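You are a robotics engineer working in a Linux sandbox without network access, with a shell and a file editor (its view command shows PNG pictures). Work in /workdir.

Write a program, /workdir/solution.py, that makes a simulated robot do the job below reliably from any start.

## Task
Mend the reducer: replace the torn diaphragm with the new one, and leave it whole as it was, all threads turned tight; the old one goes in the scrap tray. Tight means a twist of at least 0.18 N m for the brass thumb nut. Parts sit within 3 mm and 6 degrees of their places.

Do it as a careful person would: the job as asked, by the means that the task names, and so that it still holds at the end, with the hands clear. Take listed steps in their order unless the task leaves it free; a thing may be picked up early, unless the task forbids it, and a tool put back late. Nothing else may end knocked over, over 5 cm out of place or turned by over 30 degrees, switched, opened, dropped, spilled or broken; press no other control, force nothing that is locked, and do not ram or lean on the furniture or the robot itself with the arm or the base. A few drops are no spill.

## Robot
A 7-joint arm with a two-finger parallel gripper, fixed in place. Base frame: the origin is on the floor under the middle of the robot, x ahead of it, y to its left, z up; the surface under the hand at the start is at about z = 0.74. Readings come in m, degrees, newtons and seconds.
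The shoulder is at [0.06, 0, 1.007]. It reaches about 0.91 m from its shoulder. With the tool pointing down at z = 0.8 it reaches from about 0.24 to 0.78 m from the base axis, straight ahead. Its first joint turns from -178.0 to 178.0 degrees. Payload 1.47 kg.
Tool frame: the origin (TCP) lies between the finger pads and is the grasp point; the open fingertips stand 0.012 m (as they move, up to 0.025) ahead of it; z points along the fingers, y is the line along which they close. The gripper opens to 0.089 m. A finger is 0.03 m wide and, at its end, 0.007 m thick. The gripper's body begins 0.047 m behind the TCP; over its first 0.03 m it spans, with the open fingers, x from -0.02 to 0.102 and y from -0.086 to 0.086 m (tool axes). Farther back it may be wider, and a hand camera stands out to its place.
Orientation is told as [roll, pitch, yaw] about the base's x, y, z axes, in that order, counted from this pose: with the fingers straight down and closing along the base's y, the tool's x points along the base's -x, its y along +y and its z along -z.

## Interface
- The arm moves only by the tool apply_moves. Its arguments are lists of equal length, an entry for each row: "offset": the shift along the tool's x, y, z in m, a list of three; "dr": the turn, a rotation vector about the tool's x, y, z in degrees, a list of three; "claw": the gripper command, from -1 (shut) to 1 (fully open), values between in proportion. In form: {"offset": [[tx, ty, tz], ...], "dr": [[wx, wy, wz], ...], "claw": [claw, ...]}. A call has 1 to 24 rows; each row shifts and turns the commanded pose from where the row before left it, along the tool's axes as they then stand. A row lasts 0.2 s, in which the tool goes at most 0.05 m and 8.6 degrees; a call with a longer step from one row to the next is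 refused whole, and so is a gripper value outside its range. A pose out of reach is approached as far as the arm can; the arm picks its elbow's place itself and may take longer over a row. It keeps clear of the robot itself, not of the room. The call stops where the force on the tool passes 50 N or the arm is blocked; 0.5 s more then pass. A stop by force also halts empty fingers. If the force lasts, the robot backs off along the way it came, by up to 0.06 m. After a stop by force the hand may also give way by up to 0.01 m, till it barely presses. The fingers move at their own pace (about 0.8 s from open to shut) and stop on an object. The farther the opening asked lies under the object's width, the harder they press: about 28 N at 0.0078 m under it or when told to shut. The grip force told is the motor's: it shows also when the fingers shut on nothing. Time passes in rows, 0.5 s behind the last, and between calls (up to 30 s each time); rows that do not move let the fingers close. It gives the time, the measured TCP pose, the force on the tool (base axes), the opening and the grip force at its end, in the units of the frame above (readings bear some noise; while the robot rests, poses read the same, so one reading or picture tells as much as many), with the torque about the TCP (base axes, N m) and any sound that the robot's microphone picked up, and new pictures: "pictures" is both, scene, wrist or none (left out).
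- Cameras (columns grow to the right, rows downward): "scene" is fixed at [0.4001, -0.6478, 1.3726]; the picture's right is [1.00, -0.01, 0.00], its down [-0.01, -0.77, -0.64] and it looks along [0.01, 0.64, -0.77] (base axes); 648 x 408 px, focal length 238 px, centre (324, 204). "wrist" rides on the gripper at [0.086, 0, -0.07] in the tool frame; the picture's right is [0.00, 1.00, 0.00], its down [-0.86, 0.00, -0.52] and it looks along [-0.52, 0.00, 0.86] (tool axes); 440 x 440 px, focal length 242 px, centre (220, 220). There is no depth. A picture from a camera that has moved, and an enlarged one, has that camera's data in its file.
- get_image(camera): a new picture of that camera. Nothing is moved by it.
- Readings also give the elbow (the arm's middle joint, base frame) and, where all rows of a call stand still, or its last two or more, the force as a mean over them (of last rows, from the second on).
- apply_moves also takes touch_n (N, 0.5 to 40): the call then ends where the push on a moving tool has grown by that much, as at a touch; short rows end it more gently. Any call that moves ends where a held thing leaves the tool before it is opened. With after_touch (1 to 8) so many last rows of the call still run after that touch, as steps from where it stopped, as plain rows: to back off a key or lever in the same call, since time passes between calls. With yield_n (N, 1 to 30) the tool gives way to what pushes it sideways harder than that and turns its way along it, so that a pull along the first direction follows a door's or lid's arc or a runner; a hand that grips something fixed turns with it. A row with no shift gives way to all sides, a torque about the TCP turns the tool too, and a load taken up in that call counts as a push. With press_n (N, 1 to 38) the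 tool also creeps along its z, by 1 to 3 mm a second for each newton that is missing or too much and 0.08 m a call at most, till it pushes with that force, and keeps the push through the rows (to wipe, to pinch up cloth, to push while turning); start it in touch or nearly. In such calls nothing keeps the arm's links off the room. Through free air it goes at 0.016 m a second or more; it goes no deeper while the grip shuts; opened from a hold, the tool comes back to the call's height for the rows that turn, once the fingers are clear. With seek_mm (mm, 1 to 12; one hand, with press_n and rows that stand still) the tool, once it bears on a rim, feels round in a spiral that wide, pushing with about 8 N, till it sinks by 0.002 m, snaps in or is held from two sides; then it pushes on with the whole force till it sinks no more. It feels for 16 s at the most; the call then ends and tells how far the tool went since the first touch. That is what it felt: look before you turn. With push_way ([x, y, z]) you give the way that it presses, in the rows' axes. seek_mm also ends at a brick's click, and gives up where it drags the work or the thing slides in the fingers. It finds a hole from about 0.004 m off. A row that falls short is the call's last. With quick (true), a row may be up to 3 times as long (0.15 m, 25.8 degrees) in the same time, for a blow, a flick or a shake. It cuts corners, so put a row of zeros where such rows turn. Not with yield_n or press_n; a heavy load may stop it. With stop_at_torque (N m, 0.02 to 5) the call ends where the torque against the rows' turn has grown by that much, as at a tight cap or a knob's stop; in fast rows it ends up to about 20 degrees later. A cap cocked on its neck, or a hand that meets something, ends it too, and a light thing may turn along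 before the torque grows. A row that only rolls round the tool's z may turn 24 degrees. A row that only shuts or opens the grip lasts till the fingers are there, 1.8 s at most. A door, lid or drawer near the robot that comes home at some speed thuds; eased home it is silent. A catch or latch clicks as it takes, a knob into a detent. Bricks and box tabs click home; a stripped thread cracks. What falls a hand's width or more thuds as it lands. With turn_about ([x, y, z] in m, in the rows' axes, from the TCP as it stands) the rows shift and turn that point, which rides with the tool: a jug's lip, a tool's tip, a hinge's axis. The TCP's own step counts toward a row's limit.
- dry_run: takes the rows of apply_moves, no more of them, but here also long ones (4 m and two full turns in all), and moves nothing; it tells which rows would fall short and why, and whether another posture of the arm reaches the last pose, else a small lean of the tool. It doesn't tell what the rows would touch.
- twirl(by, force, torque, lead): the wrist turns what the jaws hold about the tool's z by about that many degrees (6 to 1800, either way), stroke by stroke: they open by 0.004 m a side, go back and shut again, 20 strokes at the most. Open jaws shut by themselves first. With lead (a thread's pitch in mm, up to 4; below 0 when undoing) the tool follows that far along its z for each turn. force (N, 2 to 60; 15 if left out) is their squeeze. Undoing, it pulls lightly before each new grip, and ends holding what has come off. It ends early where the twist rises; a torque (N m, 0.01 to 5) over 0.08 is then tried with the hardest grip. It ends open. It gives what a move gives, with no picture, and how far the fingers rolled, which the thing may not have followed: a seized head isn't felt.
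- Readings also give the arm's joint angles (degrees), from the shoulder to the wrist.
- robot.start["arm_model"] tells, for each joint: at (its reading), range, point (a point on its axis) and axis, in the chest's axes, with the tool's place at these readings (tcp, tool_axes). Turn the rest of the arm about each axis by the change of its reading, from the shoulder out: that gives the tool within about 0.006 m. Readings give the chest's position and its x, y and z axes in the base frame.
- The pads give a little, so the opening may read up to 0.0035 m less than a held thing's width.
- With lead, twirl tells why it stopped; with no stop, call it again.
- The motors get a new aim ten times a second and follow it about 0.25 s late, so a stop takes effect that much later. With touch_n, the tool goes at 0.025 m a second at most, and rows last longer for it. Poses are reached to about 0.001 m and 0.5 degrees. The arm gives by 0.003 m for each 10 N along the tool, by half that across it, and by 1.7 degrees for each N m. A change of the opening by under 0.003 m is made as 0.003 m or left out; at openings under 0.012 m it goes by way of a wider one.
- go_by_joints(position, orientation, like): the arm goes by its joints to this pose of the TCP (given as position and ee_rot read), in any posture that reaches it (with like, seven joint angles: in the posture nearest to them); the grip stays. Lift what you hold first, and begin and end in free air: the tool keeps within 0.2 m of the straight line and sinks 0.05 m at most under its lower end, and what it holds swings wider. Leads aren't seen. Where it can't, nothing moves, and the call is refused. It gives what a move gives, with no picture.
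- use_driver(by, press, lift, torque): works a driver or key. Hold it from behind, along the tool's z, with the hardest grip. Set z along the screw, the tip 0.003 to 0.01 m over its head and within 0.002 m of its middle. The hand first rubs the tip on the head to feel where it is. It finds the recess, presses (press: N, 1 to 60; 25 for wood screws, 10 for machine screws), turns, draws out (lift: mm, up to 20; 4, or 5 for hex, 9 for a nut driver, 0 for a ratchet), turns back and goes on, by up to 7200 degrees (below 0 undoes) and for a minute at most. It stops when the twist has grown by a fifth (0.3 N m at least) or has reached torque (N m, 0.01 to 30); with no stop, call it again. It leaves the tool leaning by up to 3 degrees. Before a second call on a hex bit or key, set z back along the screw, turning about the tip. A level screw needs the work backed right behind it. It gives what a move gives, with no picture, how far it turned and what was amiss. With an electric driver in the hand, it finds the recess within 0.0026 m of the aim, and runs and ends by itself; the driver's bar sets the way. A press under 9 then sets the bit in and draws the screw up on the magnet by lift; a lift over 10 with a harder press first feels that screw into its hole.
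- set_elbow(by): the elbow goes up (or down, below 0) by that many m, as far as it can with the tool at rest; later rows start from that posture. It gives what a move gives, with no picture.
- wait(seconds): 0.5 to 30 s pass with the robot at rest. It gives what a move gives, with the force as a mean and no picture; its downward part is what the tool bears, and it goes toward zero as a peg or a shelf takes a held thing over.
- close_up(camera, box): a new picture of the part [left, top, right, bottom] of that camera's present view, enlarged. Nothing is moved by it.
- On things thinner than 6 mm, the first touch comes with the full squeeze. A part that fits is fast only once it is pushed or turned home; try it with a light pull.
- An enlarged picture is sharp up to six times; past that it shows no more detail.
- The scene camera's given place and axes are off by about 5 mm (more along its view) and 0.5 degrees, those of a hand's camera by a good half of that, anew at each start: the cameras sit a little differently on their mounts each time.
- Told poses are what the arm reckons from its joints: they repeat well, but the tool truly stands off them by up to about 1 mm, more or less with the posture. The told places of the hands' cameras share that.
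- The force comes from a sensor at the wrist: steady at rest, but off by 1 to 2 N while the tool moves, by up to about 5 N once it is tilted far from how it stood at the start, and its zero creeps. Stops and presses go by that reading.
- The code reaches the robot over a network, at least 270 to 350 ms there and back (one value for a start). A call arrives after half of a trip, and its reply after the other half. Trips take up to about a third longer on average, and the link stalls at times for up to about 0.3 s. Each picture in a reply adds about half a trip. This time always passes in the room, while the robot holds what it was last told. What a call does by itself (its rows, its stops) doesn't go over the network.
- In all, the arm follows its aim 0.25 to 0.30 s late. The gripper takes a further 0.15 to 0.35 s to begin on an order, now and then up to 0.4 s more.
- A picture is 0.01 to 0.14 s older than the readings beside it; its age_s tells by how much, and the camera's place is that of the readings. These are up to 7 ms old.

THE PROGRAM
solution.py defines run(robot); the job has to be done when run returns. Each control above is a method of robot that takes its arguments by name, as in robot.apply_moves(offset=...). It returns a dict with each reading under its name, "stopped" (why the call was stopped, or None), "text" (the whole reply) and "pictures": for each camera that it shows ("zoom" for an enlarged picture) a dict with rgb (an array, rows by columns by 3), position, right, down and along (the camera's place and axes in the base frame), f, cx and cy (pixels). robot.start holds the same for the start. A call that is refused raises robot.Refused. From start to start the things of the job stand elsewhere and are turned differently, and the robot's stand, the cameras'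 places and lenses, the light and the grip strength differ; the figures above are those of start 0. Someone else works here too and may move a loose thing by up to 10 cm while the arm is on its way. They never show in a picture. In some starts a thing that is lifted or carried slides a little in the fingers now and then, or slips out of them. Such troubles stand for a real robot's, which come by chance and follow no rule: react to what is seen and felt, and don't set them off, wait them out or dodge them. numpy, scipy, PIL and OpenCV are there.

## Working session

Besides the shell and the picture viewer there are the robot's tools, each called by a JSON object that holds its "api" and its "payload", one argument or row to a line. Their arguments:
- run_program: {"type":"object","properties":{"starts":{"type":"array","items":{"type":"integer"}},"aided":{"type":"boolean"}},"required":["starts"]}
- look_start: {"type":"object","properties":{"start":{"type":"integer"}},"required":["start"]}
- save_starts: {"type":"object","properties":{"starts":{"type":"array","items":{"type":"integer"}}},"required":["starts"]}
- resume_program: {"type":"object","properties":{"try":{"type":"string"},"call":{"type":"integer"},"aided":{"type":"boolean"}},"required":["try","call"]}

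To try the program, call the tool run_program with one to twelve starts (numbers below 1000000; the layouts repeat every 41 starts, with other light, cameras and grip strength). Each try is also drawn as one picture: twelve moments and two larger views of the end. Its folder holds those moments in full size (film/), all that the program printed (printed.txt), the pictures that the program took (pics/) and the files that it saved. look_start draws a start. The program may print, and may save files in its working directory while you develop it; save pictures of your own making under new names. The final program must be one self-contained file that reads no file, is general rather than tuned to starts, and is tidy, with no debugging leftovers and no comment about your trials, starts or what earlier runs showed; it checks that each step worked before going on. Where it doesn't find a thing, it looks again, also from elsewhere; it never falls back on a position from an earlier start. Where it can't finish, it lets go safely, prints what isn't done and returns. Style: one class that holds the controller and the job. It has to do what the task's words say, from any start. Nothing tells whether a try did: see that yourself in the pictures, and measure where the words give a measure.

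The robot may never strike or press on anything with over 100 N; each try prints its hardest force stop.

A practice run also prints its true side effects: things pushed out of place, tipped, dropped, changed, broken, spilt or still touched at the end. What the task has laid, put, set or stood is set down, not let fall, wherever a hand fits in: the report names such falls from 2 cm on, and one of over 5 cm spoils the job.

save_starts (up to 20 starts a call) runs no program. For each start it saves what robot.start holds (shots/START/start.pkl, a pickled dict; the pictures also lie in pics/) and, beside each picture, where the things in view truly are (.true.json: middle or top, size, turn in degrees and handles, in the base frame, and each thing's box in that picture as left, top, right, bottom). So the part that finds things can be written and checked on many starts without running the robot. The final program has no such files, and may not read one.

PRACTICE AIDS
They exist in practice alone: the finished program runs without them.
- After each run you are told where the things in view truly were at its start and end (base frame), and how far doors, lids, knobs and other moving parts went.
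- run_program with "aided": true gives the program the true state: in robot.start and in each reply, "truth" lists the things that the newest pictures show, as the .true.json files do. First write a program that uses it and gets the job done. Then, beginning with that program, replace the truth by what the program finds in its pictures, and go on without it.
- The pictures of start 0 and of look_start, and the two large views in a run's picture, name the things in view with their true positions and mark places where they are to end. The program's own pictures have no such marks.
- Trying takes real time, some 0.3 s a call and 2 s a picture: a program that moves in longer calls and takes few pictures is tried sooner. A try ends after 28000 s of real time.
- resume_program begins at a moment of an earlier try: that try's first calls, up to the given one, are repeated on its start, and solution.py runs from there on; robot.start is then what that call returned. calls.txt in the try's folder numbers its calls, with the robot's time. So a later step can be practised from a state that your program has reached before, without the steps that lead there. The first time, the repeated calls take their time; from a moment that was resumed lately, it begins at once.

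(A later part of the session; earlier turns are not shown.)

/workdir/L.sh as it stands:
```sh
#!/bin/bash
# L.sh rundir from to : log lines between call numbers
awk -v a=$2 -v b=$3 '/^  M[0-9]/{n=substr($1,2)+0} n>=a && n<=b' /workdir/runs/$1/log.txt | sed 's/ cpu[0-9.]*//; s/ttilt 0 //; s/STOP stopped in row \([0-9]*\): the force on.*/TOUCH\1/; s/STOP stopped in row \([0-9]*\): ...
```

{"api": "run_program", "payload": {
  "starts": [0,1,2,3,4,5],
  "aided": true
}}

```text
start 0: the program ran to its end; ended at 1494 s after 700 calls; force stops 0; side effects: none; picture: runs/016_start0/film.png
truly, at the start (base frame, m): diaphragm middle [0.589, -0.194, 0.751], turned -73.0 degrees; reducer cover middle [0.546, -0.405, 0.827], turned -135.0 degrees; brass thumb nut middle [0.58, -0.438, 0.817], turned -135.0 degrees; brass thumb nut middle [0.553, -0.338, 0.817], turned -135.0 degrees; brass thumb nut middle [0.479, -0.412, 0.817], turned -135.0 degrees; torn diaphragm middle [0.546, -0.405, 0.809], turned -135.0 degrees; scrap top [0.456, -0.61, 0.744], turned -144.0 degrees
truly, at the end (base frame, m): diaphragm middle [0.546, -0.406, 0.809], turned -135.0 degrees; reducer cover middle [0.547, -0.406, 0.827], turned -135.0 degrees; brass thumb nut middle [0.58, -0.438, 0.817], turned 70.0 degrees; brass thumb nut middle [0.553, -0.338, 0.817], turned 73.0 degrees; brass thumb nut middle [0.479, -0.412, 0.817], turned 68.0 degrees; torn diaphragm middle [0.45, -0.616, 0.755], turned -153.0 degrees; scrap top [0.456, -0.61, 0.744], turned -144.0 degrees; scrap tray middle [0.456, -0.61, 0.757], turned -144.0 degrees; reducer leaflet middle [0.761, -0.669, 0.873], turned -123.0 degrees; temperature sensor middle [0.795, -0.11, 0.765], turned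 -135.0 degrees
Trying again: the new diaphragm slipped out of the fingers.
The diaphragm is replaced and the reducer is whole and tight.

start 1: the program ran to its end; ended at 1688 s after 777 calls; force stops 1, the hardest at 50 N; side effects: none; picture: runs/016_start1/film.png
truly, at the start (base frame, m): diaphragm middle [0.741, 0.273, 0.751], turned -88.0 degrees; reducer cover middle [0.723, 0.1, 0.827], turned -90.0 degrees; brass thumb nut middle [0.77, 0.1, 0.817], turned -90.0 degrees; brass thumb nut middle [0.68, 0.152, 0.817], turned -90.0 degrees; brass thumb nut middle [0.68, 0.048, 0.817], turned -90.0 degrees; torn diaphragm middle [0.723, 0.1, 0.809], turned -90.0 degrees; scrap top [0.754, -0.096, 0.744], turned -72.0 degrees
truly, at the end (base frame, m): diaphragm middle [0.723, 0.1, 0.809], turned -90.0 degrees; reducer cover middle [0.723, 0.1, 0.827], turned -90.0 degrees; brass thumb nut middle [0.77, 0.1, 0.817], turned -3.0 degrees; brass thumb nut middle [0.68, 0.152, 0.817], turned 110.0 degrees; brass thumb nut middle [0.68, 0.048, 0.817], turned 118.0 degrees; torn diaphragm middle [0.774, -0.11, 0.755], turned -106.0 degrees; scrap top [0.754, -0.096, 0.744], turned -72.0 degrees; scrap tray middle [0.754, -0.096, 0.757], turned -72.0 degrees; reducer leaflet middle [1.045, 0.02, 0.873], turned -76.0 degrees
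truly, parts that move: brown carton front top flap turns from 90 (shut) to 0 (open) degrees: 0 at the start, 0 to 0 on the way, 0 at the end
Trying again: the spring seat slipped out of the fingers.
The diaphragm is replaced and the reducer is whole and tight.

start 2: the program ran to its end; ended at 1487 s after 691 calls; force stops 0; side effects: none; picture: runs/016_start2/film.png
truly, at the start (base frame, m): diaphragm middle [0.679, 0.167, 0.751], turned -160.0 degrees; reducer cover middle [0.673, 0.0, 0.827], turned -90.0 degrees; brass thumb nut middle [0.72, 0.0, 0.817], turned -90.0 degrees; brass thumb nut middle [0.63, 0.052, 0.817], turned -90.0 degrees; brass thumb nut middle [0.63, -0.052, 0.817], turned -90.0 degrees; torn diaphragm middle [0.673, 0.0, 0.809], turned -90.0 degrees; scrap top [0.692, -0.194, 0.744], turned -94.0 degrees
truly, at the end (base frame, m): diaphragm middle [0.653, -0.012, 0.809], turned 150.0 degrees; reducer cover middle [0.674, 0.0, 0.827], turned -90.0 degrees; brass thumb nut middle [0.72, 0.0, 0.817], turned 115.0 degrees; brass thumb nut middle [0.63, 0.052, 0.817], turned 123.0 degrees; brass thumb nut middle [0.63, -0.052, 0.817], turned 111.0 degrees; torn diaphragm middle [0.695, -0.203, 0.755], turned -108.0 degrees; scrap top [0.692, -0.194, 0.744], turned -94.0 degrees; scrap tray middle [0.692, -0.194, 0.757], turned -94.0 degrees; reducer leaflet middle [0.999, -0.016, 0.873], turned -98.0 degrees; temperature sensor middle [0.64, 0.384, 0.765], turned -90.0 degrees
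The diaphragm is replaced and the reducer is whole and tight.

start 3: the program ran to its end; ended at 1116 s after 444 calls; force stops 0; side effects: none; picture: runs/016_start3/film.png
truly, at the start (base frame, m): diaphragm middle [0.741, 0.184, 0.751], turned 56.0 degrees; reducer cover middle [0.723, 0.0, 0.827], turned -90.0 degrees; brass thumb nut middle [0.77, 0.0, 0.817], turned -90.0 degrees; brass thumb nut middle [0.68, 0.052, 0.817], turned -90.0 degrees; brass thumb nut middle [0.68, -0.052, 0.817], turned -90.0 degrees; scrap top [0.811, -0.219, 0.744], turned -92.0 degrees
truly, at the end (base frame, m): diaphragm middle [0.741, 0.184, 0.751], turned 56.0 degrees; reducer cover middle [0.722, -0.008, 0.836], turned -72.0 degrees; brass thumb nut middle [0.546, -0.115, 0.752], turned 78.0 degrees; brass thumb nut middle [0.549, 0.124, 0.752], turned 145.0 degrees; brass thumb nut middle [0.61, 0.175, 0.752], turned 153.0 degrees; torn diaphragm middle [0.723, -0.001, 0.809], turned -90.0 degrees; scrap top [0.811, -0.219, 0.744], turned -92.0 degrees; scrap tray middle [0.811, -0.219, 0.757], turned -92.0 degrees; reducer leaflet middle [1.055, -0.088, 0.873], turned -80.0 degrees
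truly, parts that move: brown carton front top flap turns from 90 (shut) to 0 (open) degrees: 0 at the start, 0 to 0 on the way, 0 at the end; brown carton left top flap turns from 90 (shut) to 0 (open) degrees: 0 at the start, 0 to 0 on the way, 0 at the end; brown carton back top flap turns from 90 (shut) to 0 (open) degrees: 0 at the start, 0 to 0 on the way, 0 at the end; brown carton left wall turns from 90 (shut) to 0 (open) degrees: 2 at the start, 2 to 2 on the way, 2 at the end
Trying again: the left thumb nut slipped out of the fingers.
Trying again: the cover slipped out of the fingers.
Trying again: the cover was not found.
Stopped: it found no way there; nothing moved. Not done: take off the cover, take off the spring, take off the spring seat, scrap the torn diaphragm, fit the new diaphragm, fit the spring seat, fit the spring, fit the cover, screw on the far thumb nut, screw on the left thumb nut, screw on the right thumb nut, tighten the far thumb nut, tighten the left thumb nut, tighten the right thumb nut.

start 4: the program ran to its end; ended at 1517 s after 678 calls; force stops 0; side effects: none; picture: runs/016_start4/film.png
truly, at the start (base frame, m): diaphragm middle [0.751, 0.194, 0.751], turned -143.0 degrees; reducer cover middle [0.673, 0.0, 0.827], turned -90.0 degrees; brass thumb nut middle [0.72, 0.0, 0.817], turned -90.0 degrees; brass thumb nut middle [0.63, 0.052, 0.817], turned -90.0 degrees; brass thumb nut middle [0.63, -0.052, 0.817], turned -90.0 degrees; torn diaphragm middle [0.673, 0.0, 0.809], turned -90.0 degrees; scrap top [0.752, -0.203, 0.744], turned -85.0 degrees
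truly, at the end (base frame, m): diaphragm middle [0.654, -0.012, 0.809], turned 150.0 degrees; reducer cover middle [0.673, 0.0, 0.827], turned -90.0 degrees; brass thumb nut middle [0.72, 0.0, 0.817], turned 115.0 degrees; brass thumb nut middle [0.63, 0.052, 0.817], turned 116.0 degrees; brass thumb nut middle [0.63, -0.052, 0.817], turned 106.0 degrees; torn diaphragm middle [0.759, -0.216, 0.755], turned -106.0 degrees; scrap top [0.752, -0.203, 0.744], turned -85.0 degrees; scrap tray middle [0.752, -0.203, 0.757], turned -85.0 degrees; reducer leaflet middle [0.966, -0.016, 0.873], turned -94.0 degrees; temperature sensor middle [0.64, 0.384, 0.765], turned -90.0 degrees
truly, parts that move: brown carton front top flap turns from 90 (shut) to 0 (open) degrees: 0 at the start, 0 to 0 on the way, 0 at the end
The diaphragm is replaced and the reducer is whole and tight.

start 5: the program ran to its end; ended at 1693 s after 774 calls; force stops 0; side effects: none; picture: runs/016_start5/film.png
truly, at the start (base frame, m): diaphragm middle [0.696, 0.32, 0.751], turned -122.0 degrees; reducer cover middle [0.673, 0.15, 0.827], turned -90.0 degrees; brass thumb nut middle [0.72, 0.15, 0.817], turned -90.0 degrees; brass thumb nut middle [0.63, 0.202, 0.817], turned -90.0 degrees; brass thumb nut middle [0.63, 0.098, 0.817], turned -90.0 degrees; torn diaphragm middle [0.673, 0.15, 0.809], turned -90.0 degrees; scrap top [0.673, -0.049, 0.744], turned -80.0 degrees; nozzle set box middle [0.415, -0.49, 0.757], turned 3.0 degrees; brown carton left top flap middle [0.625, -0.505, 0.748], turned to 0.0 degrees (shut 90.0, open 0.0); carton leaflet middle [0.795, -0.277, 0.873], turned 0.0 degrees; fuel switch box middle [0.415, -0.59, 0.755], turned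 -5.0 degrees; brown carton front top flap middle [0.66, -0.501, 0.742], turned to 0.0 degrees (shut 90.0, open 0.0); scrap tray middle [0.673, -0.049, 0.757], turned -80.0 degrees
truly, at the end (base frame, m): diaphragm middle [0.673, 0.15, 0.809], turned -90.0 degrees; reducer cover middle [0.673, 0.15, 0.827], turned -90.0 degrees; brass thumb nut middle [0.72, 0.15, 0.817], turned 128.0 degrees; brass thumb nut middle [0.63, 0.202, 0.817], turned 103.0 degrees; brass thumb nut middle [0.63, 0.098, 0.817], turned 119.0 degrees; torn diaphragm middle [0.687, -0.061, 0.755], turned -110.0 degrees; scrap top [0.673, -0.049, 0.744], turned -80.0 degrees; scrap tray middle [0.673, -0.049, 0.757], turned -80.0 degrees; reducer leaflet middle [0.997, 0.153, 0.873], turned -76.0 degrees
truly, parts that move: brown carton left top flap turns from 90 (shut) to 0 (open) degrees: 0 at the start, 0 to 0 on the way, 0 at the end; brown carton front top flap turns from 90 (shut) to 0 (open) degrees: 0 at the start, 0 to 0 on the way, 0 at the end
The diaphragm is replaced and the reducer is whole and tight.
```

```bash
cd /workdir; grep "SLIP" runs/016*/log.txt | cut -c10-200; grep -n "STOP" runs/016_start1/log.txt | grep -v "changed by\|torque\|left the" | cut -c1-220; grep -h "out of reach" runs/016*/log.txt | cut -c1-250 | head -5; n=$(grep "STEP refit_nut right" runs/016_start2/log.txt | awk '{print $7}'); ./L.sh 016_start2 $((n+9)) $((n+54)) | grep -v "travel\|measure" | sed 's/ j\[.*\]//'
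```

```text
start0/log.txt:SLIP new diaphragm at [0.7, 0.1, 87.0] ERR [0.7, -1.0, 25.9] yaw 0.1 ttilt 6 z[0.793, 0.833]
start1/log.txt:SLIP spring seat at [-204.7, -174.8, 88.5] ERR [0.1, 4.2, 89.4] ttilt 0 z[0.74, 0.755]
start3/log.txt:SLIP left thumb nut at [-30.7, 52.6, 127.6] ERR [1.1, 0.2, 57.0] ttilt 0 z[0.81, 0.835]
start3/log.txt:SLIP cover at [0.9, -0.7, 128.1] ERR [1.4, 7.3, 59.5] yaw -17.9 ttilt 8 z[0.797, 0.876]
159:  M145 t328 swing<turn_nut p[0.6807, 0.1526, 0.8362] r[-0.1, 0.0, 63.7] F[0.7, 1.1, 0.8] Mz0.07 w0.0252 g29 j[-17, 13, 122] STOP stopped in row 2: the force on the tool passed its limit at  EXTRA {'stops so far': '1,
  M336 t790 travel<measure p[0.2664, -0.0063, 0.8949] r[0.2, 20.2, 179.7] F[-0.4, -0.8, -0.6] Mz0.05 w0.0888 g0 j[-45, -59, 41]  EXTRA {'out of reach, approached as far as the arm can': 'row 15 (row 15: joint 2, 4 at its end (1 is at the shoulder); s
  M408 t1011 travel<measure p[0.2622, -0.0029, 0.8972] r[0.1, 20.0, -179.3] F[-0.8, -0.4, -1.2] Mz0.00 w0.0888 g0 j[-43, -57, 41]  EXTRA {'out of reach, approached as far as the arm can': 'row 14 (row 14: joint 2, 4 at its end (1 is at the shoulder);
F124 check_grip nut sh .92 p[629.6,-53.0,830.3] tilt .7 ERR [.5,-1.0,-.2] z[.831,.856] band [-.5,-.1,14.8] d [-.7,-.1,.2] rot [.1,.5,-.0]
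M615 t1320 start_thread<refit_nut p[.6306,-.0522,.852] r[.1,-.3,-50.3] F[.6,-.5,-1.4] Mz-.01 w.0250 g28  
M616 t1322 start_thread<refit_nut p[.63,-.053,.8462] r[.1,-.4,-50.4] F[.6,-.4,-1.1] Mz.00 w.0250 g28  
M617 t1325 lower<start_thread p[.6298,-.0526,.8434] r[.1,-.3,-50.4] F[.7,-.5,-.7] Mz.00 w.0250 g27  
M618 t1327 lower<start_thread p[.6298,-.0526,.8433] r[.1,-.3,-50.4] F[-1.0,-.6,3.3] Mz.00 w.0250 g27  
M619 t1332 swing<turn_nut p[.63,-.053,.8425] r[-.4,.0,39.6] F[1.3,-.6,1.6] Mz.01 w.0250 g28  
M620 t1334 comes_off<start_thread p[.63,-.053,.8425] r[-.4,-.1,39.6] F[1.7,-.6,-3.2] Mz-.03 w.0250 g28  
M621 t1336 comes_off<start_thread p[.6301,-.0529,.8425] r[-.4,.1,39.6] F[-1.2,-2.1,-8.6] Mz-.03 w.0250 g28  
M622 t1338 release<regrip p[.6303,-.0529,.8428] r[-.5,.0,39.6] F[.4,-.3,-.8] Mz-.01 w.0328 g0  
M623 t1342 swing<regrip p[.6315,-.0526,.8455] r[.2,-.8,-50.2] F[.4,-.4,-1.0] Mz-.01 w.0328 g0  
M624 t1343 regrip<run_down p[.6299,-.0533,.8414] r[-.3,.3,-50.3] F[.3,-.4,-1.1] Mz-.01 w.0328 g0  
M625 t1345 grip<regrip p[.6304,-.0529,.8418] r[-.2,.3,-50.3] F[1.5,.2,-.7] Mz-.02 w.0250 g28  
M626 t1348 swing<turn_nut p[.6305,-.0527,.8412] r[-.1,-.2,39.9] F[2.5,.7,-.9] Mz-.01 w.0250 g28  
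M627 t1350 release<regrip p[.63,-.0534,.841] r[.2,.1,39.8] F[.5,-.4,-1.1] Mz-.01 w.0328 g0  
M628 t1354 swing<regrip p[.6298,-.0527,.8405] r[-.2,.4,-50.1] F[.7,-.7,-.7] Mz.00 w.0328 g0  
M629 t1355 regrip<run_down p[.6309,-.0527,.8421] r[-.2,.4,-50.4] F[.4,-.5,-.7] Mz-.02 w.0328 g0  
M630 t1356 grip<regrip p[.6314,-.0537,.8416] r[-.2,.4,-50.4] F[-.7,-1.1,-.5] Mz-.02 w.0250 g28  
M631 t1362 swing<turn_nut p[.6295,-.0516,.841] r[-.1,.5,119.2] F[-1.1,.2,-.6] Mz.00 w.0250 g27  
M632 t1365 swing<turn_nut p[.6313,-.052,.8408] r[-.2,.5,39.9] F[.9,.7,-.8] Mz-.02 w.0250 g28  
M633 t1367 release<regrip p[.6306,-.0521,.8414] r[-.4,.3,39.8] F[.4,-.4,-.8] Mz-.01 w.0328 g0  
M634 t1370 swing<regrip p[.6312,-.0516,.8418] r[-.1,-.5,-50.0] F[.8,-.4,-1.0] Mz-.01 w.0328 g0  
M635 t1371 regrip<run_down p[.6305,-.0529,.8404] r[-.1,.0,-50.3] F[.5,-.4,-.8] Mz-.01 w.0328 g0  
M636 t1372 grip<regrip p[.6305,-.053,.8405] r[-.2,.0,-50.3] F[.3,-.4,-.7] Mz-.02 w.0250 g28  
M637 t1376 swing<turn_nut p[.6307,-.0526,.8396] r[.2,.2,39.4] F[.2,2.6,-.9] Mz.00 w.0250 g28  
M638 t1378 release<regrip p[.6304,-.0534,.839] r[.1,.2,39.6] F[.2,-.4,-.8] Mz-.02 w.0328 g0  
M639 t1381 swing<regrip p[.6302,-.053,.8398] r[-.1,-.1,-49.9] F[.7,-.1,-.7] Mz-.02 w.0328 g0  
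M640 t1383 grip<regrip p[.6305,-.0533,.8397] r[-.1,-.1,-50.2] F[1.8,.2,-.8] Mz-.01 w.0250 g28  
M641 t1387 swing<turn_nut p[.6308,-.0525,.8389] r[.2,.1,39.7] F[-.3,2.6,.9] Mz.01 w.0250 g28  
M642 t1388 release<regrip p[.6305,-.0541,.8378] r[.2,.1,39.7] F[.5,-.4,-.8] Mz-.01 w.0328 g0  
M643 t1392 swing<regrip p[.6307,-.0533,.8379] r[-.3,.0,-50.0] F[.7,-.3,-.8] Mz-.01 w.0328 g0  
M644 t1393 regrip<run_down p[.6304,-.0534,.8389] r[-.3,.1,-50.4] F[.6,-.4,-1.0] Mz-.01 w.0328 g0  
M645 t1394 grip<regrip p[.6305,-.0533,.8388] r[-.2,.1,-50.4] F[1.3,.1,-1.1] Mz-.01 w.0250 g28  
M646 t1398 swing<turn_nut p[.6307,-.0524,.838] r[.2,.1,39.6] F[-.4,1.1,-.9] Mz.01 w.0250 g27  
M647 t1400 release<regrip p[.6309,-.0529,.8383] r[.2,.1,39.7] F[.4,-.2,-.9] Mz-.01 w.0328 g0  
M648 t1403 swing<regrip p[.6304,-.0529,.8381] r[-.2,-.1,-50.0] F[.5,-.5,-1.1] Mz-.02 w.0328 g0  
M649 t1405 grip<regrip p[.6303,-.0527,.8377] r[-.2,-.1,-50.0] F[1.2,-.4,-.9] Mz-.01 w.0246 g28  
M650 t1411 swing<turn_nut p[.6305,-.0528,.8371] r[.2,.1,39.7] F[1.4,.1,-2.8] Mz-.04 w.0246 g28  
M651 t1413 release<regrip p[.6306,-.0531,.8376] r[.2,.2,39.7] F[.5,-.4,-.9] Mz-.01 w.0328 g0  
M652 t1417 swing<regrip p[.6309,-.0529,.8379] r[-.2,.0,-49.9] F[.9,-.4,-1.0] Mz-.01 w.0328 g0  
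M653 t1418 grip<regrip p[.6304,-.053,.8379] r[-.2,.0,-50.1] F[.0,-.9,-.7] Mz.00 w.0250 g27  
M654 t1420 swing<turn_nut p[.6301,-.0532,.8377] r[-.2,.1,-109.2] F[.5,-.4,-.5] Mz-.11 w.0246 g28 TORQ7
M655 t1422 release<run_down p[.6301,-.0532,.8377] r[-.2,.1,-109.1] F[.8,-.4,-.9] Mz-.01 w.0328 g0  
```

```bash
cd /workdir && wc -l src/*.py && cat mk.sh && cat src/a_head.py src/b_init.py src/c_geom.py src/d_motion.py
```

```text
   97 src/a_head.py
   19 src/b_init.py
   48 src/c_geom.py
  132 src/d_motion.py
  281 src/e_vision.py
  171 src/g_find.py
   76 src/i_parts.py
  132 src/k_handle.py
  118 src/n_nuts.py
  123 src/t_job.py
    4 src/z_main.py
 1201 total
#!/bin/bash
cd /workdir
if [ "$1" = final ]; then cat src/[a-z]_*.py > solution.py; else cat src/[a-y]_*.py dev.py $1 > solution.py; fi
python3 -c "import ast;ast.parse(open('solution.py').read())" && wc -l solution.py
"""Replace the torn diaphragm of a gas reducer.

The reducer is a stack on three studs: diaphragm, spring seat, spring, cover and three thumb
nuts. The stack is taken apart onto the bench, the old diaphragm is laid in the scrap tray, and
the stack is built up again on the new one. Every part is located by fitting its outline to
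pictures of the wrist camera: before it is gripped, in the hand, and after it is put in place.

Poses are 4 x 4 matrices in the base frame. A part's origin is the middle of its underside.
Lengths are in metres, angles in degrees.
"""
from itertools import combinations
from types import SimpleNamespace as Record

import cv2
import numpy as np
from scipy.optimize import least_squares
from scipy.spatial.transform import Rotation

UP = np.array([0.0, 0.0, 1.0])
NOMINAL_BENCH = 0.74

# The gripper and the arm.
FULL_OPENING = 0.0887
TIP_AHEAD = 0.025
PAD_HALF_WIDTH = 0.015
FINGER_PLAY = 0.009
SOFT_GRIP = 0.0115  # The opening that holds the new diaphragm by its pin without squashing it.
WRIST_BEHIND = 0.247
WRIST_ASIDE = 0.076
WRIST_REACH = 0.635
SIDE_GIVE = 0.0002

# The reducer. Heights are counted from the bench.
STUD_CIRCLE = 0.06
STUDS = [(STUD_CIRCLE * np.cos(a), STUD_CIRCLE * np.sin(a)) for a in np.radians([0, 120, 240])]
FLANGE_HEIGHT = 0.058
STUD_HEIGHT = 0.072
COVER_HEIGHT = 0.060
NUT_HEIGHT = 0.065
REDUCER_HEIGHT = 0.115
PITCH = 0.001
SNUG_TORQUE = 0.12
TIGHT_TORQUES = (0.27, 0.24, 0.21)
TRAY_SIDE = 0.165
TRAY_FLOOR = 0.004
TRAY_HEIGHT = 0.035
MAP_CELL = 0.005

# The parts. Solids are upright cylinders (x, y, radius, bottom, top), bores are the rims of holes
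# (x, y, radius, height). The fingers squeeze a band of the given width round the height "band",
# their tips reaching down to "tips". A part looks the same when turned by its period (0: round).
SHAPES = {
    "nut": Record(
        solids=[(0, 0, 0.0127, 0.012, 0.025), (0, 0, 0.0105, 0.0, 0.003)],
        bores=[(0, 0, 0.0031, 0.025)],
        radius=0.013, height=0.025, width=0.026, band=0.0185, tips=0.008, period=0),
    "cover": Record(
        solids=[(0, 0, 0.046, 0.0, 0.005), (0, 0, 0.024, 0.005, 0.043)]
        + [(x, y, 0.0115, 0.0, 0.005) for x, y in STUDS],
        bores=[(x, y, 0.0036, 0.005) for x, y in STUDS],
        radius=0.072, height=0.055, width=0.048, band=0.03, tips=0.017, period=120),
    "spring": Record(
        solids=[(0, 0, 0.0138, 0.001, 0.029)],
        bores=[],
        radius=0.014, height=0.03, width=0.028, band=0.018, tips=0.007, period=0),
    "seat": Record(
        solids=[(0, 0, 0.0185, 0.0, 0.009), (0, 0, 0.0105, 0.009, 0.015)],
        bores=[(0, 0, 0.0074, 0.015)],
        radius=0.0185, height=0.015, width=0.037, band=0.005, tips=0.0018, period=0),
    "diaphragm": Record(
        solids=[(0, 0, 0.046, 0.0, 0.002), (0, 0, 0.019, 0.002, 0.003), (0, 0, 0.007, 0.003, 0.0215)]
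        + [(x, y, 0.0115, 0.0, 0.002) for x, y in STUDS],
        bores=[(x, y, 0.0036, 0.002) for x, y in STUDS],
        radius=0.072, height=0.022, width=0.014, band=0.013, tips=0.0045, period=120),
}

# How far a fitted pose may stray from its guess: three shifts and three turns.
STANDING = (0.003, 0.003, 0.002, 0.01, 0.01, 4)
LOOSE = (0.003, 0.003, 0.003, 4, 4, 4)
PINCHED = (0.0015, 0.001, 0.0005, 0.5, 3, 3)

# Shifts to try in turn where a part does not go onto its pin.
FEELERS = [np.zeros(3)] + [0.0009 * np.array([x, y, 0]) for x, y in
                           ((1, 0), (-1, 0), (0, 1), (0, -1), (2, 0), (-2, 0), (1, 1.5), (-1, -1.5), (-1, 1.5), (1, -1.5))]


class Trouble(Exception):
    """A step of the job could not be done."""


class Setback(Trouble):
    """A step went wrong in a way that another attempt may mend."""


class ReducerJob:
    """The controller and the job."""


    def __init__(self, robot):
        self.robot = robot
        self.claw = 1.0
        self.tool = self.joints = self.opening = self.force = None
        self.note(robot.start)
        self.shoulder = np.add(robot.start["chest position"], robot.start["arm_model"]["point"][1])

        picture = robot.start["pictures"]["wrist"]
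        camera = self.pose(picture["position"])
        camera[:3, :3] = np.transpose([picture["right"], picture["down"], picture["along"]])
        self.camera_in_tool = np.linalg.inv(self.tool) @ camera
        self.mount = np.zeros(7)
        self.white_balance = np.ones(3, np.float32)

        self.bench = NOMINAL_BENCH
        self.base = self.tray = self.ground = self.bare = self.brightness = None
        self.parts = []
        self.held = self.in_hand = None
    # ---------------------------------------------------------------- geometry

    @staticmethod
    def pose(position=(0, 0, 0), turn=(0, 0, 0)):
        """The pose with this position and rotation vector."""
        result = np.eye(4)
        result[:3, :3] = Rotation.from_rotvec(turn, degrees=True).as_matrix()
        result[:3, 3] = position
        return result

    @staticmethod
    def apply(pose, points):
        return np.asarray(points) @ pose[:3, :3].T + pose[:3, 3]

    @staticmethod
    def bearing(vector):
        return float(np.degrees(np.arctan2(vector[1], vector[0])))

    @staticmethod
    def wrap(angle, period=360.0):
        return (angle + period / 2) % period - period / 2

    @staticmethod
    def tilt(pose):
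        return float(np.degrees(np.arccos(np.clip(pose[2, 2], -1, 1))))

    @staticmethod
    def gap(a, b):
        """The level distance between two points."""
        return float(np.hypot(a[0] - b[0], a[1] - b[1]))

    @staticmethod
    def circle(count):
        angles = np.linspace(0, 2 * np.pi, count, endpoint=False)
        return np.column_stack([np.cos(angles), np.sin(angles), np.zeros(count)])

    def raised(self, pose, height):
        return self.pose(UP * height) @ pose


    def upright(self, pose, turn=0.0):
        """The pose without its tilt, turned about the vertical."""
        return self.pose(pose[:3, 3], UP * (self.bearing(pose[:3, 0]) + turn))

    def slid(self, pose, eye, rise):
        """The pose raised along its line of sight."""
        ray = eye - pose[:3, 3]
        return self.pose(ray * rise / ray[2]) @ pose

    # ---------------------------------------------------------------- the arm

    def outward(self, point):
        return self.bearing(np.asarray(point) - self.shoulder)

    def hand(self, position, heading, lean=0.0):
        """A tool pose: the camera's side towards heading, the fingers leaning that way from straight down."""
        return self.pose(position, UP * heading) @ self.pose(turn=(0, -lean, 0)) @ np.diag([1.0, -1.0, -1.0, 1.0])

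    def heading(self, tool):
        """The tool's heading, taken within half a turn of the outward direction."""
        outward = self.outward(tool[:3, 3])
        return outward + self.wrap(self.bearing(tool[:3, 1]) + 90 - outward)

    @staticmethod
    def lean(tool):
        return float(np.degrees(np.arcsin(tool[2, 0])))

    def reaches(self, tool):
        x, y, z = self.apply(np.linalg.inv(tool), self.shoulder)
        return np.hypot(np.hypot(x, y) - WRIST_ASIDE, z + WRIST_BEHIND) <= WRIST_REACH

    def note(self, reply):
        """Take over the readings of a reply."""
        self.tool = self.pose(reply["position"])
        self.tool[:3, :3] = Rotation.from_euler("xyz", reply["ee_rot"], degrees=True).as_matrix() * (-1, 1, -1)
        self.opening = reply["width"]
        self.force = np.array(reply.get("mean force") or reply["ft_force"])
        self.joints = reply["joint angles"]

    def follow(self, path, **options):
        """Move through these poses, one for each row. Tells whether the end was reached without a stop."""
        steps = [np.linalg.inv(a) @ b for a, b in zip([self.tool] + path, path)]
        for first in range(0, len(steps), 24):
            rows = steps[first:first + 24]
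            reply = self.robot.apply_moves(
                offset=[row[:3, 3].round(6).tolist() for row in rows],
                dr=[Rotation.from_matrix(row[:3, :3]).as_rotvec(degrees=True).round(4).tolist() for row in rows],
                claw=[self.claw] * len(rows), **options)
            self.note(reply)
            self.check_load(reply["stopped"])
            if reply["stopped"]:
                return False
        return True

    def check_load(self, stopped):
        """Raise a Setback if the held part has left the fingers."""
        if self.held and ("left the tool" in (stopped or "") or self.opening < 0.6 * self.held.shape.width):
            self.lose_load()

    def lose_load(self):
        part, self.held = self.held, None
        part.pose, part.astray = self.tool @ self.in_hand, True
        raise Setback(f"the {part.name} slipped out of the fingers")

    def line(self, start, goal, step, turn=8.0):
        """The poses on the straight way from start to goal; the wrist never rolls through its limit."""
        first, last = self.heading(start), self.heading(goal)
        unturned = [self.pose(turn=-UP * angle)[:3, :3] @ end[:3, :3] for angle, end in ((first, start), (last, goal))]
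        tip = Rotation.from_matrix(unturned[1] @ unturned[0].T).as_rotvec(degrees=True)
        shift = goal[:3, 3] - start[:3, 3]
        swing = np.hypot(abs(last - first) + abs(tip[2]), np.hypot(tip[0], tip[1]))
        count = int(max(np.linalg.norm(shift) / step, swing / turn)) + 1
        path = []
        for share in np.arange(1, count + 1) / count:
            pose = self.pose(start[:3, 3] + share * shift, UP * (first + share * (last - first)))
            pose[:3, :3] = pose[:3, :3] @ self.pose(turn=share * tip)[:3, :3] @ unturned[0]
            path.append(pose)
        return path

    def move(self, goal, step=0.02, rest=False, **options):
        """Go straight to goal; with rest, stand there for a steady reading of the force.

        The arm makes no turn finer than half a degree, so such a turn is left out.
        """
        turn = Rotation.from_matrix(self.tool[:3, :3] @ goal[:3, :3].T).as_rotvec(degrees=True)
        if np.linalg.norm(turn) < 0.45:
            tips = self.apply(goal, UP * TIP_AHEAD)
            goal = self.pose(tips, turn) @ self.pose(-tips) @ goal
        return self.follow(self.line(self.tool, goal, step) + [goal] * 3 * rest, **options)

    def take_posture(self, tool):
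        """Go to a pose in free air by the joints, with the elbow up."""
        angles = Rotation.from_matrix(tool[:3, :3] * (-1, 1, -1)).as_euler("xyz", degrees=True)
        self.note(self.robot.go_by_joints(position=tool[:3, 3].tolist(), orientation=angles.tolist(),
                                          like=[self.outward(tool[:3, 3]), 0, 0, 90, 0, 80, 0]))

    def overhead(self, tool):
        """The pose, raised till fingers and load pass over the reducer."""
        lowest = self.apply(tool, [(x, 0, TIP_AHEAD) for x in (-PAD_HALF_WIDTH, PAD_HALF_WIDTH)])[:, 2].min()
        if self.held:
            rim = self.circle(8) * self.held.shape.radius
            lowest = min(lowest, self.apply(tool @ self.in_hand, rim)[:, 2].min())
        return self.raised(tool, max(0.0, self.bench + REDUCER_HEIGHT + 0.012 - lowest))

    def travel(self, goal, opening=None):
        """Go up, across and down to goal; once they are up, empty fingers take this opening."""
        top, across = self.overhead(self.tool), self.overhead(goal)
        free = top[2, 3] < self.tool[2, 3] + 0.003 or self.move(top, 0.015)
        if opening is not None:
            self.claw = self.claw_for(opening)
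        if free and not self.held and abs(self.joints[2]) > 35:
            self.move(self.raised(top, 0.04))
            self.take_posture(self.tool)
        free = free and self.move(across, 0.025 if self.held else 0.035)
        if not (free and (across[2, 3] == goal[2, 3] or self.move(goal, 0.01, touch_n=6))):
            raise Setback("the arm was stopped on its way")

    @staticmethod
    def claw_for(opening):
        return float(np.clip(2 * opening / FULL_OPENING - 1, -1, 1))

    def set_opening(self, opening):
        self.claw = self.claw_for(opening)
        self.follow([self.tool])

    def feel(self):
        """The steady force on the tool."""
        self.follow([self.tool] * 2)
        return self.force

    def vantage(self, point, distance, heading=None, lean=20.0):
        """A tool pose from which the wrist camera sees point, clear of the fingers and their load."""
        aside = np.radians(5 if self.held else 23)
        ahead = self.camera_in_tool[:3, 3] + distance * np.array([-np.sin(aside), 0, np.cos(aside)])
        for more in range(0, 46, 3):
            tool = self.hand(point, self.outward(point) if heading is None else heading, lean + more)
            tool = self.overhead(tool @ self.pose(-ahead))
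            if self.reaches(tool):
                break
        return tool
```

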